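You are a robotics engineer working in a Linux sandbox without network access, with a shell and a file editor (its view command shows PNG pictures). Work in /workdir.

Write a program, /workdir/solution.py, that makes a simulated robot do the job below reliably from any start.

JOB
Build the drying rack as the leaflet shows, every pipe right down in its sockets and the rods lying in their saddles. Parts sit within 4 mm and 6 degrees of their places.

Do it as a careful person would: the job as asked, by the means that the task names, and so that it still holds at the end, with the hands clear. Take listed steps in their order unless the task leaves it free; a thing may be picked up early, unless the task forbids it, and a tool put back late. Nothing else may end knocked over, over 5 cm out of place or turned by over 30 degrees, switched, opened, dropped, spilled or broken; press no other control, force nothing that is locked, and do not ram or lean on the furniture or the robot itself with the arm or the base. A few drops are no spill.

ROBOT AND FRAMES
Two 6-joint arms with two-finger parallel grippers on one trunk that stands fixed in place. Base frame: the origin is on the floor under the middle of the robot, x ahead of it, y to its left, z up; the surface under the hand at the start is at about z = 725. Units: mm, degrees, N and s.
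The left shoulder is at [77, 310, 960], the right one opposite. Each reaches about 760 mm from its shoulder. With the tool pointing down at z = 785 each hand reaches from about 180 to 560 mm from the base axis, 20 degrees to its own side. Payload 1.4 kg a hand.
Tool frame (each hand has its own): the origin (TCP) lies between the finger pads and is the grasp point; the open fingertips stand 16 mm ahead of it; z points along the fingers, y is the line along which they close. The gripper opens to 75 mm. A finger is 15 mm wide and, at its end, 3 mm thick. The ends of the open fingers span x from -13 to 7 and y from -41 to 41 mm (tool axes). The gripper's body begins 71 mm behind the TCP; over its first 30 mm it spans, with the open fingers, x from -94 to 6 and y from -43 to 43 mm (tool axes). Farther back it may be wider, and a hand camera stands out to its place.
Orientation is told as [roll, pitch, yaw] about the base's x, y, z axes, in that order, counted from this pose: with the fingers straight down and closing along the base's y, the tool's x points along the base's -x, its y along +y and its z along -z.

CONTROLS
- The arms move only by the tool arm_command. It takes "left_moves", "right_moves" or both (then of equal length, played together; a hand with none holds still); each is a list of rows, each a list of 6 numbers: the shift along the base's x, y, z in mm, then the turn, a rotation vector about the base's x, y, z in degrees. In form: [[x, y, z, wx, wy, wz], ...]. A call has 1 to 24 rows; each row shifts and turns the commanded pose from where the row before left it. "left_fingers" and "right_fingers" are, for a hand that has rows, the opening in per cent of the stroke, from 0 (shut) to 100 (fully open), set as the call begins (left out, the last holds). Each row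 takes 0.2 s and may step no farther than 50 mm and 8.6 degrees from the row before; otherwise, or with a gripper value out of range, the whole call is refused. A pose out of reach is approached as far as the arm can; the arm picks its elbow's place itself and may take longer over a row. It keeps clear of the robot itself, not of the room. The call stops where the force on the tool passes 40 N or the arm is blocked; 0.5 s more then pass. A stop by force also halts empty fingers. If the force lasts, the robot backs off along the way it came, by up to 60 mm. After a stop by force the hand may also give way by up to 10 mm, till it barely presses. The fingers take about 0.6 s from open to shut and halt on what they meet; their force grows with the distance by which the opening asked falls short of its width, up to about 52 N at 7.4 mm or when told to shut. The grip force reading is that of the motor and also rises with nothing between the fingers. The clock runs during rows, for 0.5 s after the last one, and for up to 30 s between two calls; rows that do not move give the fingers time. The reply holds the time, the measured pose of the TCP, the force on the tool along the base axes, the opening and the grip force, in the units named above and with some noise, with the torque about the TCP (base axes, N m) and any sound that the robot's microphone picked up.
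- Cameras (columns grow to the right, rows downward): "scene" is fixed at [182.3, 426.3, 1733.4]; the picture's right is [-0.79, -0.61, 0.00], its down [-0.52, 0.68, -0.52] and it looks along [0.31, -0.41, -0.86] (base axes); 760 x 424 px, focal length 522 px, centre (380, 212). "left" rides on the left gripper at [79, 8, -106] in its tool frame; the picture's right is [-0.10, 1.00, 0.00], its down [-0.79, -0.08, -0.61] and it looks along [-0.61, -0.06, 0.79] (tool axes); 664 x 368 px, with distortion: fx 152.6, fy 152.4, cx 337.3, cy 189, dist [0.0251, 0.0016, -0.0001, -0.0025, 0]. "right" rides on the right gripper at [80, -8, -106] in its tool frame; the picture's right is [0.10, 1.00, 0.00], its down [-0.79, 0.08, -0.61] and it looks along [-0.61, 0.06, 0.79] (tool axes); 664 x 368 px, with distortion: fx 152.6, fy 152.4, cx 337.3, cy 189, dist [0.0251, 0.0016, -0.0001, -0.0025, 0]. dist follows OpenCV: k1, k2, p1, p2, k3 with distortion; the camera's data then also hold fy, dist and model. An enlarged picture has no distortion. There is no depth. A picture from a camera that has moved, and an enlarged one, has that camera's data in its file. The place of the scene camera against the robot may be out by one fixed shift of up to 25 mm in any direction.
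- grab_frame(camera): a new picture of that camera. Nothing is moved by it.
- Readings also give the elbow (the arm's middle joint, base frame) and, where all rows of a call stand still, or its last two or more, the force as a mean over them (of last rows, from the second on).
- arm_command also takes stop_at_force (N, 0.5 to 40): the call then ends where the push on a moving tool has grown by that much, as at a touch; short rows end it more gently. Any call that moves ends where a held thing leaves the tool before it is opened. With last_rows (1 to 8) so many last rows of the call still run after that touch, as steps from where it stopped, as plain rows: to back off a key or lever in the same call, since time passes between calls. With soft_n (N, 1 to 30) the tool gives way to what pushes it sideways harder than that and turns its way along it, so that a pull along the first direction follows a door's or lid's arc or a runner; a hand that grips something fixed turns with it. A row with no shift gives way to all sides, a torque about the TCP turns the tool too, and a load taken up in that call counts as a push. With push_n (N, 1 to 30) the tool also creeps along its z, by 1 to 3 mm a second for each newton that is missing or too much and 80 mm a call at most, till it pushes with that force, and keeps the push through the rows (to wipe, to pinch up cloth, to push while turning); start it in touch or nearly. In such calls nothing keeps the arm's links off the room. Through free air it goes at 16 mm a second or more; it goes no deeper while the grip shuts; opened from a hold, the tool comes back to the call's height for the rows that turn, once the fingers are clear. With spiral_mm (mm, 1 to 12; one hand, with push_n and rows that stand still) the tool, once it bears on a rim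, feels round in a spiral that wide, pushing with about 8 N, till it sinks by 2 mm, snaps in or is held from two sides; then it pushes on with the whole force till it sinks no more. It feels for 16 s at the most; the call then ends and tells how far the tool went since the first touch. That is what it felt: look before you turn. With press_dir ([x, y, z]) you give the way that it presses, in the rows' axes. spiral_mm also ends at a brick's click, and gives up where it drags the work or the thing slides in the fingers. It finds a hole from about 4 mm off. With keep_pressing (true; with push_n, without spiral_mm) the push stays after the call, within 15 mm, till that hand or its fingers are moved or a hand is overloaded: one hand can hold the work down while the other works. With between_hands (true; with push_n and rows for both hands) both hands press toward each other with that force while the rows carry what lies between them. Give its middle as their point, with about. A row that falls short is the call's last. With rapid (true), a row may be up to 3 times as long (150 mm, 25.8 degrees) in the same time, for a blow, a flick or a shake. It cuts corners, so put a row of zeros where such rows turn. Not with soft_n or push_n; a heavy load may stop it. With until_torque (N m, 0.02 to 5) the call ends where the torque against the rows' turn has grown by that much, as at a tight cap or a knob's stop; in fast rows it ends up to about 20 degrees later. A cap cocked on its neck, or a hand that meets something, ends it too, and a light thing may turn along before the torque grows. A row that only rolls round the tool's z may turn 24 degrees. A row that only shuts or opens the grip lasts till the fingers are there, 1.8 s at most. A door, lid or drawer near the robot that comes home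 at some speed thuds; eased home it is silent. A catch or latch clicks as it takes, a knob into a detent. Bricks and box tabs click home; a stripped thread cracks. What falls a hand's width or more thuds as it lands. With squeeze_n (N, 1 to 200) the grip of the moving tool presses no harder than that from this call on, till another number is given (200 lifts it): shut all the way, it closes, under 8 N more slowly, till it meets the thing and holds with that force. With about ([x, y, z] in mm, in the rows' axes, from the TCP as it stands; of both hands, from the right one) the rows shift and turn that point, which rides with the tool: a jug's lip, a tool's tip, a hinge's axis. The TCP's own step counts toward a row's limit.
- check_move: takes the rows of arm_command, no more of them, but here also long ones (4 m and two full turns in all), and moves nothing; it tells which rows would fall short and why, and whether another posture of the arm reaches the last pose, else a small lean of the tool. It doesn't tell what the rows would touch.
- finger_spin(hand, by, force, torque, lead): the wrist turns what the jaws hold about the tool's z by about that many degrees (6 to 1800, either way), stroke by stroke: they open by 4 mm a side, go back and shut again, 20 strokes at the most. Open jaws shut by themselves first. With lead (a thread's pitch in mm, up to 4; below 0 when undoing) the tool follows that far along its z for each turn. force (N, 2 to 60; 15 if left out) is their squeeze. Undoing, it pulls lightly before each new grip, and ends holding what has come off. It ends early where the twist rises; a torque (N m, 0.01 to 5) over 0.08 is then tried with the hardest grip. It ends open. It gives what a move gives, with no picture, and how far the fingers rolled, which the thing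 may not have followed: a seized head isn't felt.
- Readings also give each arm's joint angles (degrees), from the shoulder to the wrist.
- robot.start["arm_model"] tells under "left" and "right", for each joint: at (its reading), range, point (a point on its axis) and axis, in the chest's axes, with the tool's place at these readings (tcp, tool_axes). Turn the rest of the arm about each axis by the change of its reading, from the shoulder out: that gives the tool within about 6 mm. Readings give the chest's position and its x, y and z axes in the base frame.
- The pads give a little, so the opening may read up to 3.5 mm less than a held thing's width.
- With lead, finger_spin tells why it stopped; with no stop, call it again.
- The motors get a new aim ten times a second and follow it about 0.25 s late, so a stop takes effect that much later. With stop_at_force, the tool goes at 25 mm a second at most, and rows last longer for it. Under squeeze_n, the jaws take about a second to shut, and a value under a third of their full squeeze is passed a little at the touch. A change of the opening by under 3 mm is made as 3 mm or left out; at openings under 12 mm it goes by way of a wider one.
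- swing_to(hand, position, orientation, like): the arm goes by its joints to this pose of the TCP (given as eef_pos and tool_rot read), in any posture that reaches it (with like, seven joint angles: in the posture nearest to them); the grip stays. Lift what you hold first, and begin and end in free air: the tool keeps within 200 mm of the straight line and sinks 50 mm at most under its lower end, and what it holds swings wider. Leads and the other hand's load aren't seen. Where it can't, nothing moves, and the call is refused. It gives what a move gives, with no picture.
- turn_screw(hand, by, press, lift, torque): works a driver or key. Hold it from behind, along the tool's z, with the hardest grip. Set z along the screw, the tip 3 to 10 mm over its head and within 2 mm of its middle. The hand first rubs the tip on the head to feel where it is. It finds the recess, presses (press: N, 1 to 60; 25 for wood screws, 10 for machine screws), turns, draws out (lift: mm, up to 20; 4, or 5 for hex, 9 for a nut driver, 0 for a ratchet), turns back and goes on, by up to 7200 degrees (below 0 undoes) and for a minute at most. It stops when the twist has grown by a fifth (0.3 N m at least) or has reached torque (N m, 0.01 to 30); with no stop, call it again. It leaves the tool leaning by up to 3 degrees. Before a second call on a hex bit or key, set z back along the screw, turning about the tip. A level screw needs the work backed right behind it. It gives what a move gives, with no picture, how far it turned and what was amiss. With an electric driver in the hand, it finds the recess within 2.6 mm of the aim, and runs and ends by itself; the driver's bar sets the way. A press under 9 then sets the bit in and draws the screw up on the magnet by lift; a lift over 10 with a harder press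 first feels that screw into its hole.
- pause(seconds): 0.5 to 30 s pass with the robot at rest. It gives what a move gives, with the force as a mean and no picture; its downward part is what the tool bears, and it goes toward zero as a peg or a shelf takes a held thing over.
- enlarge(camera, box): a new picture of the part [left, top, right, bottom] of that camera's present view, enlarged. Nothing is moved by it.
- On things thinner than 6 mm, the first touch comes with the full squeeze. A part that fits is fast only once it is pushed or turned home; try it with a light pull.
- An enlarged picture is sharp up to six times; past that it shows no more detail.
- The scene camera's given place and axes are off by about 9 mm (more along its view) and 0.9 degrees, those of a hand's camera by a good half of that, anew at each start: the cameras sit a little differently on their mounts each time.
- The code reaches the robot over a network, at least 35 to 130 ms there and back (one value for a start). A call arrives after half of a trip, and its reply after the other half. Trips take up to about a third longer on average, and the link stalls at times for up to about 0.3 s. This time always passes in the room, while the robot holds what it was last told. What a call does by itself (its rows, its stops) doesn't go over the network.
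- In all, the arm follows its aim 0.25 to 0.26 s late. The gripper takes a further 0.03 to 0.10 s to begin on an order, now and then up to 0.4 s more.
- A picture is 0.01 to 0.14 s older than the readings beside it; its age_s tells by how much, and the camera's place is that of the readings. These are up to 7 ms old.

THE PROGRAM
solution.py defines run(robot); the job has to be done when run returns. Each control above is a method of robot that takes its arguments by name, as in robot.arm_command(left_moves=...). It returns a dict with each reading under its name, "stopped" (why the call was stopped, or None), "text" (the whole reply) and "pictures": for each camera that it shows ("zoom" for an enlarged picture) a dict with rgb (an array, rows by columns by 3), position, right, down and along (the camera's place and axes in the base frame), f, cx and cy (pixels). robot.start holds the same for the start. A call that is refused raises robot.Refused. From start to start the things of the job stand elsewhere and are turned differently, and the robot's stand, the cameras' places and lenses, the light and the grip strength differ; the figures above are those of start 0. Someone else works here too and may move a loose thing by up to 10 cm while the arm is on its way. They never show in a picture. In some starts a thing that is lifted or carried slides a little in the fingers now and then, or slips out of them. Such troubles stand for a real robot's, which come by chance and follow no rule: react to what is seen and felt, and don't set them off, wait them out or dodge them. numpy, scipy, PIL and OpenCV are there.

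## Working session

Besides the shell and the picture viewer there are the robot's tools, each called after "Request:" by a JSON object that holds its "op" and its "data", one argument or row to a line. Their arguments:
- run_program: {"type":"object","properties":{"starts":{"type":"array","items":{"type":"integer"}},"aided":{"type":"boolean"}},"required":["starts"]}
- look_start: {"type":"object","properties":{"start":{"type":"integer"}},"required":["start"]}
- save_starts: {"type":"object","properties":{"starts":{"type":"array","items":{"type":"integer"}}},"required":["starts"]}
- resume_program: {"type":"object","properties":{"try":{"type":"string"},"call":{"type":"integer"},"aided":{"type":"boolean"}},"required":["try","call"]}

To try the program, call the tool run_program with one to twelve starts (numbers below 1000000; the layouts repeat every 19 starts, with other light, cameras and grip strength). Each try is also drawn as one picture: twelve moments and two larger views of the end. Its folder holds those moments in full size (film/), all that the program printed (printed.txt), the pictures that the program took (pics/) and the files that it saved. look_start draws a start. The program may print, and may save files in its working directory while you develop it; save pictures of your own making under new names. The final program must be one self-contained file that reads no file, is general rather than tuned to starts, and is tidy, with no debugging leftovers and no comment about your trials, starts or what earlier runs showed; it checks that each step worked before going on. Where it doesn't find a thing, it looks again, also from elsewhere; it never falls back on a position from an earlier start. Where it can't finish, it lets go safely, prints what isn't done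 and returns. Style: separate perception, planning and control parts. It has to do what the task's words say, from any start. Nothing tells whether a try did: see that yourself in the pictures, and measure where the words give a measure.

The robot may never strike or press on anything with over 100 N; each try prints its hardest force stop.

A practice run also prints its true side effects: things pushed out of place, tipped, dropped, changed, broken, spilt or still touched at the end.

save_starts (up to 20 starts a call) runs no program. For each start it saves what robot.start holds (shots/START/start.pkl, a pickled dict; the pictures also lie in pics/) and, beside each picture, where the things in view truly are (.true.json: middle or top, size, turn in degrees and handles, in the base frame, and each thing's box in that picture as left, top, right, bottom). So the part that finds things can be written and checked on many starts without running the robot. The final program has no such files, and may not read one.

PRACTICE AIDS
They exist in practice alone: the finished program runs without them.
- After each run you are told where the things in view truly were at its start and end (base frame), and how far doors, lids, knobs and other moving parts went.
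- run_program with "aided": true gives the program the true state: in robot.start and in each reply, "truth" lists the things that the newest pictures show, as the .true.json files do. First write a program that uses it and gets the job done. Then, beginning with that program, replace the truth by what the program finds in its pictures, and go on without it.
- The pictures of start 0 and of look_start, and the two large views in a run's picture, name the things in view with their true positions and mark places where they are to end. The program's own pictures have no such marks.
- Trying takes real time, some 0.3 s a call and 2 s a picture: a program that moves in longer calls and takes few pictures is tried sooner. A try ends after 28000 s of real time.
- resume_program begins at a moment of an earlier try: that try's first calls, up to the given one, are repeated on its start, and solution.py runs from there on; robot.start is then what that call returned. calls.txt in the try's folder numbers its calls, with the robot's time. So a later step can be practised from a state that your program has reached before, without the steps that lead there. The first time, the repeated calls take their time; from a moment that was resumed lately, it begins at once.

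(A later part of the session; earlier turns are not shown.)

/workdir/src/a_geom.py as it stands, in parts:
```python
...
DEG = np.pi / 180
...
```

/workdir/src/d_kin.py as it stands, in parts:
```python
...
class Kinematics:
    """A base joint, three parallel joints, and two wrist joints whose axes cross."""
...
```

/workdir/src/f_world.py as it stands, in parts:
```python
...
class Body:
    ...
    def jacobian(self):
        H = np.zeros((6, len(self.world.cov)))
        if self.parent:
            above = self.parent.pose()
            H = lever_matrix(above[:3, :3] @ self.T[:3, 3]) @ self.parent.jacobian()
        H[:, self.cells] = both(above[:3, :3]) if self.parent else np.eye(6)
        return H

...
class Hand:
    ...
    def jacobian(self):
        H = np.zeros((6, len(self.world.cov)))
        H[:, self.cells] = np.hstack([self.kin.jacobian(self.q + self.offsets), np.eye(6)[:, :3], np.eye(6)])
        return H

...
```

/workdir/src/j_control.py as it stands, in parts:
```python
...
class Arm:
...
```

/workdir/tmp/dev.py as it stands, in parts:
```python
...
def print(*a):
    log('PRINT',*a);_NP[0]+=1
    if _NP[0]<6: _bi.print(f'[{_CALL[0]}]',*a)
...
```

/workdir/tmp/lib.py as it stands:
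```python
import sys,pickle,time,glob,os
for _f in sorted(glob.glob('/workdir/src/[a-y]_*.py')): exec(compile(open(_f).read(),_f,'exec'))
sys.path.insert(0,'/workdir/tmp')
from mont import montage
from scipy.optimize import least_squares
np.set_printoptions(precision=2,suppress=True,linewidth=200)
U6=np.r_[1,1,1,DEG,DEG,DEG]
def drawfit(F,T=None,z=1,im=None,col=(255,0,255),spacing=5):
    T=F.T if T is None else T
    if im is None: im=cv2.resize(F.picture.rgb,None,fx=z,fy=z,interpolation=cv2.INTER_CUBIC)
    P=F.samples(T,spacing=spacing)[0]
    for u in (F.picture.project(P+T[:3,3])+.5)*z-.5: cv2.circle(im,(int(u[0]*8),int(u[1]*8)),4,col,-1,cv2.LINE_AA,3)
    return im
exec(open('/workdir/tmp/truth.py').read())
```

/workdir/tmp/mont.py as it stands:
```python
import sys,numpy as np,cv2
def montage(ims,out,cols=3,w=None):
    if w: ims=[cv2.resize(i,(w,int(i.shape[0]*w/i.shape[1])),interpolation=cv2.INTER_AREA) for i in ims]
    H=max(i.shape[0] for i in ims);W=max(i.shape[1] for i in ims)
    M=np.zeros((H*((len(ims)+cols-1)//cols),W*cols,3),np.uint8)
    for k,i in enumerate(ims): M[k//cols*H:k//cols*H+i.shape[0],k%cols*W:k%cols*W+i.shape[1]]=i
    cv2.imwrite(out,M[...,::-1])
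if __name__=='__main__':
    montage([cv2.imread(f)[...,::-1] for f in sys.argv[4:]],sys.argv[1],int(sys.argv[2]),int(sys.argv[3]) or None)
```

Request:
{"op": "resume_program", "data": {
  "try": "015_start3",
  "call": 70
}}

```text
start 3: the program ran to its end; ended at 326 s after 48 calls; force stops 0; side effects: rack long post0 is still touched; picture: runs/017_start3/film.png
truly, at the start (base frame, mm): drying rack base middle [391.0, -11.0, 745.0], turned -89.0 degrees; long pipe middle [417.0, 242.0, 794.0], turned -93.0 degrees; long pipe middle [414.0, 186.0, 794.0], turned -93.0 degrees; long pipe middle [477.0, 239.0, 794.0], turned -93.0 degrees; long pipe middle [474.0, 183.0, 794.0], turned -93.0 degrees; tee rail middle [418.0, 325.0, 750.0], turned -96.0 degrees; drying rod middle [415.0, -200.0, 748.0], turned 0.0 degrees; tee rail middle [471.0, 435.0, 750.0], turned -89.0 degrees; drying rod middle [415.0, -240.0, 748.0], turned 0.0 degrees; short pipe middle [297.0, 249.0, 779.0], turned -93.0 degrees; short pipe middle [294.0, 193.0, 779.0], turned -93.0 degrees; short pipe middle [357.0, 246.0, 779.0], turned -93.0 degrees; short pipe middle [354.0, 190.0, 779.0], turned -93.0 degrees; elbow rail middle [398.0, -391.0, 750.0], turned -89.0 degrees; drying rod middle [415.0, -280.0, 748.0], turned 0.0 degrees; elbow rail middle [380.0, -488.0, 750.0], turned -64.0 degrees
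truly, at the end (base frame, mm): drying rack base middle [391.0, -11.0, 745.0], turned -89.0 degrees; long pipe middle [405.0, 9.0, 881.0], turned -46.0 degrees; long pipe middle [414.0, 186.0, 794.0], turned -93.0 degrees; long pipe middle [477.0, 239.0, 794.0], turned -93.0 degrees; long pipe middle [474.0, 183.0, 794.0], turned -93.0 degrees; tee rail middle [418.0, 325.0, 750.0], turned -96.0 degrees; drying rod middle [415.0, -200.0, 748.0], turned 0.0 degrees; tee rail middle [471.0, 435.0, 750.0], turned -89.0 degrees; drying rod middle [415.0, -240.0, 748.0], turned 0.0 degrees; short pipe middle [297.0, 249.0, 779.0], turned -93.0 degrees; short pipe middle [294.0, 193.0, 779.0], turned -93.0 degrees; short pipe middle [357.0, 246.0, 779.0], turned -93.0 degrees; short pipe middle [354.0, 190.0, 779.0], turned -93.0 degrees; elbow rail middle [398.0, -391.0, 750.0], turned -89.0 degrees; drying rod middle [415.0, -280.0, 748.0], turned 0.0 degrees; elbow rail middle [380.0, -488.0, 750.0], turned -64.0 degrees
```

```bash
cd /workdir && cut -c1-220 runs/017_start3/log.txt | head -30; cd tmp; cat > an12.py <<'E'
from lib import *
st=pickle.load(open('/workdir/shots/3/start.pkl','rb'));K=Kinematics(st,'left');print(K.limits/DEG)
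M=np.load('/workdir/runs/017_start3/mot.npy')
for m in M[::2]:
    aim,q,F,Mo=m[2:8],m[8:14],m[14:17],m[17:20]
    if np.isfinite(m[20]): F=m[20:23]
    e=-(K.jacobian(q).T@np.r_[F,Mo*1000])/Arm.STIFFNESS
    print(int(m[0]),(aim-q)/DEG,(e-(aim-q))/DEG)
E
python3 an12.py
```

```text
[76 237s] 450 q [ 40.9  23.6 101.5  22.2  89.4  -2.2] read [-0.1 -0.  -0.1  0.1 -0.1 -0. ] mid [ 0.01 -0.09 -0.51  0.11  0.01  0.06] half [0.45 1.33 1.01 0.97 0.76 0.53]
[82 249s] 520 q [40.7 38.7 78.  30.7 89.3 -2.3] read [-0.  -0.  -0.1  0.1 -0.  -0.1] mid [ 0.01 -0.01 -0.77  0.26  0.07  0.13] half [0.43 1.49 1.06 0.89 0.69 0.63]
[88 262s] 560 q [40.7 49.2 59.8 38.3 89.3 -2.4] read [ 0.  -0.  -0.   0.  -0.1 -0.1] mid [-0.01  0.   -0.77  0.15  0.03  0.16] half [0.39 1.65 1.24 1.01 0.7  0.63]
[94 275s] 580 q [40.6 55.9 47.4 44.  89.3 -2.4] read [-0.   0.1 -0.2  0.1 -0.1 -0. ] mid [-0.   -0.12 -0.69  0.05 -0.   -0.  ] half [0.39 1.68 1.08 0.87 0.69 0.63]
[100 287s] 595 q [40.6 63.2 33.6 50.5 89.3 -2.4] read [ 0.  -0.  -0.1  0.1 -0.  -0. ] mid [-0.03  0.07 -0.91  0.45  0.04  0.08] half [0.36 1.88 1.15 1.08 0.58 0.49]
[106 300s] 603 q [40.6 72.3 15.4 59.5 89.3 -2.4] read [ 0.  -0.2  0.3 -0.1  0.  -0. ] mid [-0.02  2.18 -5.79  2.57 -0.05  0.01] half [0.41 2.21 2.37 1.61 0.74 0.53]
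[112 312s] 560 q [40.7 49.2 59.8 38.3 89.3 -2.4] read [-0.1 -0.   0.1 -0.   0.   0. ] mid [-0.05 -0.19 -0.5  -0.08 -0.05  0.01] half [0.4  1.8  1.31 1.18 0.65 0.55]
[118 326s] 450 q [ 40.9  23.6 101.5  22.2  89.4  -2.2] read [ 0.1 -0.1  0.1 -0.1  0.  -0. ] mid [-0.01 -0.25 -0.28 -0.11  0.07  0.14] half [0.47 1.31 0.99 0.87 0.75 0.55]
[118 326s] END cpu 1
[[-148.  173.]
 [ -88.  118.]
 [   2.  175.]
 [ -88.   88.]
 [   2.  178.]
 [-118.  118.]]
71 [ 0.3   0.81 -0.81 -1.08  0.77  0.5 ] [-0.31 -0.98  0.3  -2.09 -0.65 -0.23]
73 [ 0.48  1.14 -1.26  0.92  0.76  0.57] [-0.37 -1.26  0.79 -3.49 -1.02 -0.41]
75 [ 0.43  1.34 -1.8   1.26  0.79  0.62] [-0.37 -1.47  1.38 -3.45 -0.88 -0.51]
77 [ 0.39  1.54 -1.95  0.9   0.79  0.48] [-0.34 -1.89  1.35 -4.34 -0.94 -0.45]
79 [ 0.47  1.33 -1.43  0.9   0.8   0.65] [-0.33 -1.71  0.76 -4.5  -1.07 -0.37]
81 [ 0.41  1.62 -2.22  1.41  0.73  0.86] [-0.45 -2.01  1.54 -4.99 -0.66 -0.64]
83 [ 0.34  1.7  -2.12  0.92  0.51  0.52] [-0.27 -2.23  1.4  -5.49 -0.43 -0.48]
85 [ 0.35  1.71 -1.88  1.08  0.65  0.72] [-0.29 -1.95  1.32 -4.84 -0.86 -0.6 ]
87 [ 0.41  1.6  -2.14  1.24  0.82  0.86] [-0.34 -1.85  1.6  -4.83 -0.81 -0.75]
89 [ 0.37  4.24 -7.96  3.8   0.69  0.68] [-0.19 -4.3   7.99 -3.08 -1.02 -0.68]
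91 [ 0.46  1.3  -1.28  0.39  0.84  0.56] [-0.27 -1.88  0.48 -5.51 -1.26 -0.46]
93 [ 0.32  1.83 -2.26  1.44  0.53  0.7 ] [-0.17 -2.12  1.75 -5.11 -1.06 -0.51]
95 [ 0.42  3.47 -6.2   2.6   1.    0.63] [-0.37 -3.7   5.91 -5.15 -1.08 -0.33]
97 [ 0.4   1.81 -2.02  1.31  0.77  0.59] [-0.39 -1.94  1.7  -4.21 -0.43 -0.57]
99 [ 0.25  2.07 -2.11  1.74  0.45  0.55] [-0.24 -2.11  2.01 -2.58 -0.56 -0.43]
101 [ 0.46  4.26 -7.39  3.81  0.65  0.47] [-0.27 -4.29  7.24 -5.65 -0.92 -0.47]
103 [  0.43   4.73 -10.39   5.06   0.57   0.45] [-0.36 -4.83 10.31 -5.53 -0.52 -0.51]
105 [ 0.36  4.04 -5.94  3.3   0.81  0.64] [-0.4  -4.16  5.79 -4.63 -0.44 -0.47]
107 [ 0.41 -1.65  0.94 -0.9   0.65  0.53] [-0.31  1.86 -0.38  5.62 -0.87 -0.51]
109 [ 0.42  1.57 -1.72  1.05  0.68  0.61] [-0.43 -2.07  0.93 -5.81 -0.44 -0.51]
111 [ 0.29  1.65 -1.89  1.14  0.51  0.49] [-0.18 -2.01  1.3  -4.7  -0.69 -0.54]
113 [ 0.41 -1.5   0.59 -0.69  0.7   0.79] [-0.29  1.38 -0.31  2.92 -1.01 -0.66]
115 [ 0.51  1.26 -1.65  1.19  0.87  0.77] [-0.41 -1.48  1.06 -4.13 -1.23 -0.49]
117 [ 0.41  0.86 -0.89  0.33  0.77  0.61] [-0.42 -1.19  0.25 -3.42 -0.72 -0.45]
```

```bash
cd /workdir && f(){ sed -n "/\[$2 .*INSERT/,/\[$3 /p" runs/015_start$1/log.txt | grep -E "INSERT|LOWER|  -> |trim|VERIFY" | awk '/trim/{printf "%s>%s ",$4,$6;next}{print}' | cut -c1-170; }; f 1 693 931; f 9 167 386; f 9 387 561; f 9 561 614;  f 9 614 665
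```

```text
[693 1146s] INSERT right elbow rail [120.   0. 226.] [506.8 124.7 951. ]
4.7>5.0 7.0>6.8 6.7>4.5 [725 1195s]   LOWER lean 52 [-2.4  0.1  6.4 -1.8 -0.2  2.6] [-1.7  0.2  1.1]
[726 1197s]   -> False [-2.8  0.3 -2.8 -2.3 -0.3 -5.2] [-1.3, -0.9, -0.3]
8.4>4.3 6.2>5.8 6.8>4.4 [756 1240s]   LOWER lean 50 [-1.6 -0.   9.3 -0.8  0.2  3.2] [-2.1  0.3  0.5]
[757 1242s]   -> False [-2.6  0.1 -1.6 -1.9  0.2 -5.8] [-0.1, -0.2, -1.0]
4.9>5.0 6.7>5.2 6.8>5.6 [787 1285s]   LOWER lean 50 [-2.5  1.4  4.1 -1.9  1.5 -0.9] [-1.7  0.3  0.6]
[788 1286s]   -> False [-3.6  0.7 -2.1 -3.   0.5 -6. ] [-1.0, -0.8, 0.2]
4.4>4.9 4.2>7.0 8.5>7.4 [818 1329s]   LOWER lean 49 [-3.6 -2.4  2.1 -3.3 -3.3 -1.9] [-1.5  0.2  0.7]
[819 1331s]   -> False [-3.2 -2.   0.7 -2.9 -3.  -3.3] [-0.9, -1.1, -0.1]
6.8>4.4 5.3>5.1 5.8>5.3 [849 1371s]   LOWER lean 50 [-3.2  0.5  9.1 -3.   0.7  1.9] [-1.3  0.2  0.9]
[850 1373s]   -> False [-2.   2.3  8.2 -1.8  2.5  0.3] [0.0, -1.1, 2.6]
13.3>4.5 3.1>4.8 5.1>5.0 [880 1415s]   LOWER lean 49 [-0.9  1.2  6.8  1.9  0.8  1.8] [-1.3  0.2  0.9]
[881 1416s]   -> False [-0.5  3.1  6.2  2.4  2.5  0.6] [-0.2, 1.4, 4.9]
7.9>5.1 5.0>5.4 6.1>7.3 [911 1458s]   LOWER lean 48 [-4.5  0.1 -1.8 -2.2 -0.4 -5.3] [-1.2  0.2  0.9]
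[917 1466s]   -> True [ -3.2  -0.9 -18.6  -1.   -0.7 -19.3] [-0.8, -0.8, -0.2]
[921 1470s]   VERIFY None [-0.3 -0.2  1.4  0.4 -0.  -0.1]
1.3>0.9 
[167 304s] INSERT left tee rail [-120.    0.  137.] [505.4 -19.7 862. ]
6.8>5.1 5.9>3.4 3.8>6.0 [198 350s]   LOWER lean 31 [-2.4 -0.6  5.8 -2.1 -0.1  1.6] [-4.1 -0.   1.9]
[199 352s]   -> False [-2.3 -0.9  4.3 -2.  -0.4  0.1] [1.0, -0.2, 2.5]
4.9>3.0 3.6>5.2 5.7>4.8 [229 393s]   LOWER lean 32 [-0.7 -0.   7.6 -0.5 -0.1  1.9] [-3.9 -0.   2.4]
[230 394s]   -> False [-1.5  0.9  1.7 -1.3  1.  -2.9] [0.0, -0.5, 1.8]
7.0>5.2 5.5>5.0 5.7>6.0 [260 435s]   LOWER lean 32 [-2.4  1.5  5.3 -2.3  1.7  0.9] [-4.  -0.   2.2]
[261 437s]   -> False [-3.9  2.1  1.5 -3.8  2.7 -2.3] [-0.3, 1.0, 1.7]
4.6>5.0 5.9>5.8 5.6>4.8 [291 477s]   LOWER lean 33 [-1.  -2.   6.2 -0.7 -1.9  1.7] [-4. -0.  2.]
[292 479s]   -> False [-1.9 -0.8  1.2 -1.6 -0.6 -2.3] [-0.9, 1.8, 2.2]
9.2>6.1 6.3>5.2 5.4>4.7 [322 520s]   LOWER lean 33 [-3.3  0.3  3.9 -2.7  0.4  1.1] [-3.9 -0.   2.3]
[323 521s]   -> False [-3.5  1.3  1.5 -2.9  1.2 -1. ] [0.1, 0.2, 1.9]
6.2>4.3 5.3>4.6 4.9>6.1 [353 562s]   LOWER lean 34 [-0.2  1.2  6.1  0.4  1.6  1.1] [-4.4 -0.   1.5]
[354 564s]   -> False [-0.5  1.4  0.2  0.   1.8 -3.8] [-1.3, 1.0, 0.5]
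4.9>4.6 5.8>4.8 5.8>6.3 [384 604s]   LOWER lean 33 [-2.4  0.6  4.5 -1.9  0.7 -0.7] [-4.4 -0.   1.4]
[385 606s]   -> False [-3.1  1.2  1.  -2.7  1.4 -3.5] [-1.8, 0.7, -0.3]
[387 610s] INSERT left tee rail [-120.    0.  137.] [505.5 -19.8 862. ]
7.7>5.3 5.9>5.2 5.7>7.0 [417 651s]   LOWER lean 33 [-2.3 -0.3  5.5 -2.   0.1 -0.2] [-4.2 -0.   1.7]
[418 652s]   -> False [-4.3  1.3 -0.3 -4.   1.7 -4.9] [-1.1, 1.1, 0.9]
8.3>6.8 8.0>7.5 8.0>4.9 [448 694s]   LOWER lean 31 [-1.  -0.4  6.5 -0.6 -0.2  2.1] [-4.  -0.   2.3]
[449 696s]   -> False [-2.1  2.  -0.7 -1.7  2.1 -4.7] [-1.1, 1.5, 1.5]
5.4>5.4 6.5>6.6 7.1>7.9 [479 737s]   LOWER lean 30 [-3.7  3.4  2.2 -3.3  3.6 -1.8] [-3.8 -0.   2.5]
[480 739s]   -> False [-3.6  4.   0.8 -3.2  4.  -2.9] [0.0, 0.9, 0.7]
14.5>7.7 7.2>9.6 9.6>7.8 [510 781s]   LOWER lean 24 [-6.9  1.7  1.1 -6.3  2.1 -3.5] [-4.  -0.   2.2]
[511 783s]   -> False [-6.7  1.7 -0.9 -6.1  2.  -5.5] [-0.8, 1.3, -0.2]
5.5>9.1 26.2>7.9 15.5>7.4 [541 825s]   LOWER lean 16 [-29.6  20.3  -2.1 -28.4  20.   -8.4] [-4.  -0.   2.6]
[547 836s]   -> True [ -66.4   47.1 -113.5  -62.9   45.5  -89.3] [4.0, -2.8, 0.2]
[550 840s]   VERIFY None [-0.3  0.3  1.8  0.6  0.   0.3]
4.4>0.7 
[561 858s] INSERT left tee rail [120.   0. 137.] [462.5 216.4 862. ]
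1.5>3.4 4.1>4.8 5.2>4.9 [593 903s]   LOWER lean 7 [ 0.2 -0.3  7.2  0.2  0.  -0.3] [-2.7  0.1  7.5]
[599 911s]   -> True [  1.7   2.  -18.9   1.7   1.3 -20.7] [-0.5, -0.4, 1.3]
[603 915s]   VERIFY None [ 0.4 -0.6 -0.2 -0.3 -0.3  0. ]
1.0>0.4 
[614 937s] INSERT right rod [  0. -40. 157.] [522.9 105.  882. ]
5.5>2.0 2.8>1.1 1.5>1.1 [646 982s]   LOWER lean 37 [0.1 0.5 4.  0.1 0.  6.2] [-3.5 -0.   8.2]
[652 990s]   -> True [-13.3  -6.8 -35.3   0.9  -5.1 -32.7] [1.4, -0.2, 0.4]
[656 994s]   VERIFY None [ 0.1  1.  -2.  -0.  -0.  -0.3]
0.4>0.4 
```

```bash
cd /workdir && ls && cat build.sh && wc -l src/*.py
```

```text
__pycache__
bak
build.sh
pics
runs
shots
solution.py
src
start0
tmp
#!/bin/bash
# build.sh [extra files]: concatenates the parts into solution.py
cd /workdir; cat src/[a-y]_*.py "$@" > solution.py; python3 -m py_compile solution.py && wc -l solution.py
   98 src/a_geom.py
  179 src/b_shapes.py
  163 src/c_parts.py
   81 src/d_kin.py
  300 src/e_vision.py
  214 src/f_world.py
  204 src/g_eyes.py
  259 src/i_plan.py
  123 src/j_control.py
  319 src/k_job.py
 1940 total
```

```bash
cd /workdir && cat src/j_control.py
```

```text
# ======================================================================================
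# Control: moves one arm by joint targets, making up for the joints' friction and softness.
# ======================================================================================

class Stopped(Exception):
    """The robot cut a move short."""


class Arm:
    STIFFNESS = np.array([80, 80, 80, 10, 10, 10]) * 1000.0    # N mm per radian
    GRAIN = np.array([0.1, 0.14, 0.25, 0.04, 0.03, 0.06]) * DEG  # scatter of a joint's smallest steps
    KICK = np.array([[0.3, 2.2, 1.4, 1.05, 0.8, 0.9]] * 2) * DEG  # the least pulse that moves a joint
    KICK_GAIN = np.array([0.5, 0.3, 0.8, 0.7, 1.3, 0.8])

    def __init__(self, robot, hand):
        self.robot, self.hand, self.side, self.kin = robot, hand, hand.side, hand.kin
        self.command = read_pose(robot.start, self.side)
        self.aim = self.kin.solve(self.command)
        # how far a joint's aim must lead it to move it down or up, against friction
        self.lead = np.array([[-0.3, -1.5, -1.2, -0.9, -0.5, -0.7], [0.35, 1.1, 0.8, 1.0, 0.6, 0.8]]) * DEG
        self.kick = self.KICK.copy()
        self.reply = robot.start

    def take(self, reply):
        self.reply = reply
        self.hand.world.read(reply)

    def send(self, aims, opening=None, **options):
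        """Plays joint aims, one a row; steps that are too long are split."""
        rows, ends = [], []
        for aim in aims:
            step = difference(self.kin.tool(aim), self.kin.tool(self.aim))
            n = int(max(np.linalg.norm(step[:3]) / 44, np.linalg.norm(step[3:]) / (7.8 * DEG))) + 1
            for q in np.linspace(self.aim, aim, n + 1)[1:]:
                T = self.kin.tool(q)
                step = difference(T, self.command)
                rows.append([float(v) for v in np.r_[step[:3], step[3:] / DEG]])
                self.command, self.aim = T, q
        if opening is not None:
            options[self.side + "_fingers"] = float(np.clip(100 * opening / STROKE, 0, 100))
        for i in range(0, len(rows), 24):
            self.take(self.robot.arm_command(**{self.side + "_moves": rows[i:i + 24]}, **options))
            if self.reply["stopped"]:
                self.aim = self.hand.q.copy()
                self.command = self.kin.tool(self.aim)
                raise Stopped(self.reply["stopped"])

    def led(self, q, change, least=0.03 * DEG):
        """The aim that takes each joint to q, where it has that change to go."""
        return q + np.where(np.abs(change) < least, self.lead.mean(0), np.where(change > 0, self.lead[1], self.lead[0]))

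    def follow(self, path, hold=1, **options):
        """Goes through joint readings, one a row."""
        steps = np.diff([self.hand.q] + list(path), axis=0)
        aims = [self.led(q, step) for q, step in zip(path, steps)]
        self.send(aims + aims[-1:] * hold, **options)

    def travel(self, corners, speed=170.0, **options):
        """Goes through corners in joint space, easing off and on."""
        fine = np.array([corners[0]] + between(corners, self.hand, 2.0))
        rows = int(len(fine) * 2.0 / (speed * 0.2) * 1.25) + 2
        t = np.linspace(0, 1, rows + 1)[1:]
        t = t - 0.6 * np.sin(2 * np.pi * t) / (2 * np.pi)
        self.follow(list(fine[np.rint(t * (len(fine) - 1)).astype(int)]), hold=2, **options)

    def line(self, T, speed=100.0, start=None):
        """Joint readings along the straight way to the tool pose T."""
        start = self.hand.pose() if start is None else start
        d = difference(T, start)
        n = int(max(np.linalg.norm(d[:3]), np.linalg.norm(d[3:]) * 250) / (speed * 0.2)) + 1
        return [self.hand.joints_for(blend(start, T, (i + 1) / n)) for i in range(n)]

    def trim(self, T, weights, tries=12):
        """Brings the tool so close to T that its nudge from there, times weights, is shorter than 1.

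        Joints stick and then jump, so each try moves only those that are worth it, by a short pulse.
        """
        for _ in range(tries):
            miss = weights @ difference(T, self.hand.pose())
            if np.linalg.norm(miss) < 1:
                return True
            self.pulse(self.cheapest_step(weights @ self.kin.jacobian(self.hand.q + self.hand.offsets), miss))
        return np.linalg.norm(weights @ difference(T, self.hand.pose())) < 1

    def cheapest_step(self, J, miss):
        """The joint step that is expected to leave the least of the miss, given how coarsely each joint steps."""
        effect, best = (J * J).sum(0), (np.inf, None)
        for used in itertools.product((0, 1), repeat=6):
            A = J * used
            step = np.linalg.solve(A.T @ A + np.diag(0.06 * effect + 1e-6), A.T @ miss)
            left = ((miss - A @ step) ** 2).sum() + effect @ (0.06 * step ** 2 + used * self.GRAIN ** 2)
            if any(used) and left < best[0]:
                best = left, step
        return best[1]

    def pulse(self, step):
        """Moves joints by small steps: the aim leaps past their friction and falls back to where they are to rest."""
        before, up = self.hand.q.copy(), (step > 0).astype(int)
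        rest = before + step + self.lead.mean(0)
        size = np.minimum(self.kick[up, range(6)] + np.abs(step) * self.KICK_GAIN, 2.5 * self.kick[up, range(6)])
        leap = rest + np.sign(step) * size
        early = np.r_[leap[0], rest[1:]]
        self.send([early] * (2 if step[0] else 1) + [leap, rest, rest])
        short = np.sign(step) * (before + step - self.hand.q)
        self.kick[up, range(6)] += np.clip(0.35 * short, -0.07 * DEG, 0.07 * DEG) * (1 + self.KICK_GAIN)
        self.kick = np.clip(self.kick, 0.75 * self.KICK, 1.4 * self.KICK)

    def dip(self, angle):
        """Lowers or raises the tool by the shoulder joint alone, which makes its way exactly known."""
        aims = np.tile(self.aim, (5, 1))
        aims[:, 1] = self.hand.q[1] + self.lead[int(angle > 0), 1] + angle * np.array([0.3, 0.65, 1, 1, 1])
        self.send(list(aims))

    def grip(self, opening, rows=4, **options):
        self.send([self.aim] * rows, opening, **options)

    def pushing(self, q, force, point):
        """The aim with which the arm, at the readings q, presses with a force through a point of the room."""
        J = self.kin.jacobian(q + self.hand.offsets)
        torque = J.T @ np.r_[force, cross(point - self.hand.pose(q)[:3, 3], force)]
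        return q + self.lead.mean(0) + torque / self.STIFFNESS
```

```bash
cd /workdir && cat src/k_job.py
```

```text
# ======================================================================================
# Skills: looking round, picking up and fitting parts, each with its checks.
# ======================================================================================

class Failed(Exception):
    """A step did not work out."""


def square(point, half):
    return np.array(point) + [(x, y, 0) for x in (-half, half) for y in (-half, half)]


class Worker:
    HOVER = 5.5
    # Aims for one try after another at a mouth, as shares of its play.
    ASIDES = [(0, 0), (0, 0), (1, 0), (-1, 0), (0, 1), (0, -1), (0, 0)]
    SPOTS = [np.array([x, y, TABLE]) for y in (110, -110, 330, -330, 530, -530) for x in (370, 580)]

    def __init__(self, robot):
        self.world = World(robot.start)
        self.eyes = Eyes(robot, self.world)
        self.finder = Finder(self.eyes)
        self.arms = {side: Arm(robot, hand) for side, hand in self.world.hands.items()}
        self.parked, self.calibrated = set(), set()

    def other(self, arm):
        return self.arms["left" if arm.side == "right" else "right"]

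    def go(self, arm, T, alone=True, **options):
        """Travels to a tool pose by a clear way; if alone, the other arm makes room first."""
        if alone:
            self.park(self.other(arm))
        self.parked.discard(arm)
        balls, part = gripper_balls(options.get("opening", arm.hand.width), arm.side), self.world.held(arm.hand)
        if part:
            balls = np.vstack([balls, placed_balls(part.T, part.kind.balls)])
        corners = find_way(Room(self.world, arm.side), T, balls)
        if corners is None:
            raise Failed("no clear way")
        arm.travel(corners, **options)
        if np.linalg.norm(arm.hand.pose()[:3, 3] - T[:3, 3]) > 25:
            raise Failed("the arm fell short")

    def park(self, arm):
        if arm not in self.parked:
            middle = self.world.base.pose()[:3, 3] if self.world.base else (470, 30, TABLE)
            focus = np.vstack([square(middle + EZ * z, half) for z in (0, 150) for half in (40, 120)])
            self.go(arm, rest_pose(self.world, arm.side, focus), alone=False)
            self.parked.add(arm)

    def go_to_view(self, arm, point, distance, before, opening=STROKE):
        """Takes a hand's camera to where it sees a point, from another side than those in the list before."""
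        self.park(self.other(arm))
        for T in views(Room(self.world, arm.side, floor=TABLE + 140), point, distance, before)[:4]:
            try:
                self.go(arm, T, opening=opening)
            except Failed:
                continue
            before.append(unit(point - arm.hand.camera.pose()[:3, 3]))
            return True
        return False

    def free_arm(self, point):
        """The empty-handed arm that is nearest to a point, ready for use."""
        arms = [arm for arm in self.arms.values() if not self.world.held(arm.hand)]
        arm = min(arms, key=lambda a: abs(a.kin.points[0, 1] - point[1]))
        self.calibrate(arm)
        return arm

    def calibrate(self, arm):
        """Learns how a hand and its camera truly stand, from its fingers and from the base."""
        seen, before = 0, []
        for opening in (STROKE, 35, 50, STROKE, 35):
            if arm not in self.calibrated and self.go_to_view(arm, self.world.base.pose()[:3, 3], 390, before, opening):
                fingers = self.eyes.see_fingers(arm.side)
                base, = self.eyes.look(arm.side, [self.world.base])
                if base is False:
                    self.finder.scan(arm.side, square(self.world.base.pose()[:3, 3], 250))
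                seen += bool(fingers and base)
                if seen == 2:
                    self.calibrated.add(arm)
        if arm not in self.calibrated:
            raise Failed(f"the {arm.side} hand's camera could not be calibrated")

    def find_base(self):
        middle = np.array([470, 30, TABLE])
        self.finder.scan("scene", square(middle, 300))
        if self.world.base is None:
            for arm in self.arms.values():
                self.park(arm)
            self.finder.scan("scene", square(middle, 300))
        for spot in self.SPOTS[:8]:
            arm = self.arms["left" if spot[1] > 0 else "right"]
            if self.world.base is None and self.go_to_view(arm, spot, 430, []):
                self.eyes.see_fingers(arm.side)
                self.finder.scan(arm.side, square(spot, 250))
        if self.world.base is None:
            raise Failed("the base was not found")

    def survey(self, near=None):
        """Looks round until every part has been seen from two sides. near is where one went missing."""
        world, thorough = self.world, near is not None
        spots = sorted(self.SPOTS + [near], key=lambda p: np.linalg.norm((p - near)[:2])) if thorough else list(self.SPOTS)
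        for spot in spots[:1] if thorough else [(470, y, TABLE) for y in (0, 400, -400)]:
            if world.lacking(1):
                self.finder.scan("scene", square(spot, 260), world.lacking(1), thorough)
        tried = {}
        while world.lacking(2):
            unsure = [b for b in world.loose() if len(b.seen_from) < 2 and len(tried.setdefault(b, [])) < 2]
            if not unsure and not spots or len(tried) > 40:
                break
            point, before = (unsure[0].pose()[:3, 3], tried[unsure[0]]) if unsure else (spots.pop(0), [])
            arm = self.free_arm(point)
            if self.go_to_view(arm, point, 400, before):
                self.finder.scan(arm.side, square(point, 190), world.lacking(2), thorough)
            else:
                before.append(EZ)
        for body in world.loose():
            if not body.seen_from or len(body.seen_from) < 2 and body.kind not in world.lacking(2):
                world.forget(body)

    def see_part(self, arm, part):
        """Locates a loose part and its neighbours from close by; fails if one of them has gone."""
        picture, centre = self.eyes.take(arm.side, apply(part.pose(), part.shape.corners), 20), part.pose()[:3, 3]
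        if not self.eyes.locate(picture, part):
            self.world.forget(part)
            raise Lost(part.kind, centre)

    def pick(self, arm, part, T):
        hand, grip = arm.hand, inv(part.pose()) @ T
        self.go(arm, shifted(T, way_out(T) * 50), opening=open_width(part.kind))
        for distance, speed in ((22, 50), (0, 40)):
            self.see_part(arm, part)
            T = part.pose() @ grip
            arm.follow(arm.line(shifted(T, way_out(T) * distance), speed), hold=2)
        self.grasp(arm, part, T)
        arm.follow(arm.line(shifted(hand.pose(), EZ * 35), 40), hold=2)
        self.check_hold(arm)
        self.eyes.look(arm.side, [part])

    def grasp(self, arm, part, T):
        """Centres the open jaws on a part and shuts them."""
        arm.trim(T, np.diag(1 / np.array([3, 1.0, 3, 2 * DEG, 3 * DEG, 2 * DEG])) @ both(T[:3, :3].T), 5)
        arm.grip(0, rows=6)
        if part.holder:
            self.world.holders.append((part.holder, part.pose()))
        self.world.take_hold(arm.hand, part)
        self.check_hold(arm)

    def check_hold(self, arm):
        """Fails if the jaws' opening shows that they do not hold the part that they should."""
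        part = self.world.held(arm.hand)
        if part and not -4.5 < arm.hand.width - 2 * part.kind.radius < 2:
            self.world.forget(part)
            raise Lost(part.kind, part.pose()[:3, 3])

    def watch(self, arm, joint, scene=False):
        """Locates the base, the carriers and the held part in a picture of where they meet."""
        self.check_hold(arm)
        bodies, points = [self.world.base] + joint.carriers + [joint.part], joint.surroundings()
        seen = self.eyes.look(arm.side, bodies, points)
        if scene and self.eyes.shown("scene", np.vstack([points, *[joint.mouths()] * 8])) > 0.4:
            seen = [a or b or a for a, b in zip(seen, self.eyes.look("scene", bodies, points))]
        if False in seen:
            raise Failed("a joint could not be seen")

    def insert(self, arm, place):
        """Sets the held part into its place and presses it home."""
        world, part = self.world, self.world.held(arm.hand)
        joint = Joint(world, part, place)
        found = best_grip([Station(Room(world, arm.side), part.kind, world.base.pose() @ place.T, inv(part.T))])
        if found is None:
            raise Failed("the place cannot be reached with this grip")
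        place.home = inv(world.base.pose()) @ found[1][0] @ part.T
        self.go(arm, joint.tool(25))
        for aside in np.array(self.ASIDES) * place.play:
            for body in joint.carriers + [part]:
                world.loosen(body, world.doubt(body) * 0.25)
            self.watch(arm, joint, scene=True)
            arm.follow(arm.line(joint.hover(self.HOVER, aside)[0], 30), hold=2)
            for look in range(3):
                self.watch(arm, joint)
                T, weights, rate = joint.hover(self.HOVER, aside)
                miss = np.linalg.norm(weights @ difference(T, arm.hand.pose()))
                if arm.trim(T, weights, 8) and miss < 4:
                    break
            if self.lower(arm, joint, rate):
                return joint
            arm.follow(arm.line(joint.tool(22), 30), hold=2)
        raise Failed("the part did not go in")

    def lower(self, arm, joint, rate):
        """Lowers a hovering part step by step and presses on it; tells whether it went all the way."""
        depth = joint.place.depth
        arm.dip(rate * (joint.gaps()[:, 2].mean() + 7.5))
        if joint.gaps()[:, 2].max() > -3:
            return False
        arm.follow(arm.line(joint.tool(-13), 25), hold=2)
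        if joint.gaps()[:, 2].max() > -8:
            return False
        arm.follow(arm.line(joint.tool(-depth - 1), 25), hold=1)
        for force in (6, 10, 1):
            arm.send([arm.pushing(arm.hand.q, -EZ * force, joint.mouths().mean(0))] * 3)
        self.check_hold(arm)
        return joint.gaps()[:, 2].max() < 6 - depth

    def let_go(self, arm, way=way_out):
        """Opens the jaws and backs them off the part."""
        part = self.world.held(arm.hand)
        arm.grip(open_width(part.kind))
        self.world.attach(part, None)
        T = arm.hand.pose()
        arm.follow(arm.line(shifted(T, way(T) * 50), 50), hold=2)


class Lost(Failed):
    """A part is not where it should be."""

    def __init__(self, kind, point):
        super().__init__(f"a {kind.name} went missing")
        self.point = np.array([point[0], point[1], TABLE])


# ======================================================================================
# The job: the leaflet's steps in their order.
# ======================================================================================

class Job:
    MISHAPS = 4

    def __init__(self, robot):
        self.worker, self.steps = Worker(robot), rack_steps()
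        self.world, self.eyes, self.arms = self.worker.world, self.worker.eyes, self.worker.arms

    def open_places(self):
        """The places of the present step that are still empty, the farthest from the robot first."""
        for step in self.steps:
            places = [place for place in step if place.part is None]
            if places:
                return sorted(places, key=lambda place: -(self.world.base.pose() @ place.T)[0, 3])
        return []

    def choose(self, place):
        """The arm, the part and the grip with which a place is best filled."""
        world, best = self.world, (np.inf,)
        for part, arm in itertools.product(world.loose(place.kind), self.arms.values()):
            room = Room(world, arm.side, [part], other_arm=False)
            start = Station(room, part.kind, part.pose())
            if np.isfinite(start.costs).any():
                found = best_grip([start, Station(room, part.kind, world.base.pose() @ place.T)], best[0])
                if found:
                    best = found[0], arm, part, found[1][0]
        if len(best) == 1:
            raise Failed(f"no {place.kind.name} can be brought to its place")
        return best[1:]

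    def fill(self, place):
        worker, world = self.worker, self.world
        arm = next((arm for arm in self.arms.values() if world.held(arm.hand)), None)
        if arm is None:
            arm, part, T = self.choose(place)
            grip = inv(part.pose()) @ T
            worker.calibrate(arm)
            worker.pick(arm, part, part.pose() @ grip)
        joint = worker.insert(arm, place)
        seat = inv(world.base.pose()) @ joint.seat()
        worker.let_go(arm)
        world.put(joint.part, world.base, seat, spread((0.8, 0.8, 2), 0.8))
        place.part = joint.part
        self.verify(arm, place)

    def verify(self, arm, place):
        part = place.part
        bodies = [self.world.base] + [c.part for c in place.carriers if c] + [part]
        points = apply(part.pose(), part.shape.corners)
        self.eyes.look(arm.side, bodies, points)
        if self.eyes.shown("scene", points) > 0.4:
            self.eyes.look("scene", bodies, points)

    def recover(self, trouble):
        """Backs the hands off and finds out how things stand."""
        lost = trouble.point if isinstance(trouble, Lost) else None
        for arm in self.arms.values():
            if arm not in self.worker.parked:
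                try:
                    self.worker.check_hold(arm)
                except Lost as loss:
                    lost = loss.point
                if not self.world.held(arm.hand):
                    arm.grip(max(arm.hand.width + 6, 40))
                T = arm.hand.pose()
                arm.follow(arm.line(shifted(T, EZ * 40), 40), hold=2)
        if lost is not None:
            self.worker.survey(lost)

    def run(self):
        worker = self.worker
        worker.find_base()
        worker.survey()
        self.build()

    def build(self):
        worker, trouble = self.worker, None
        for _ in range(self.MISHAPS):
            try:
                if trouble:
                    self.recover(trouble)
                while self.open_places():
                    self.fill(self.open_places()[0])
                break
            except (Failed, Stopped) as error:
                trouble = error
                print("trouble:", error)
        for arm in self.arms.values():
            worker.park(arm)


def run(robot):
    Job(robot).run()
```

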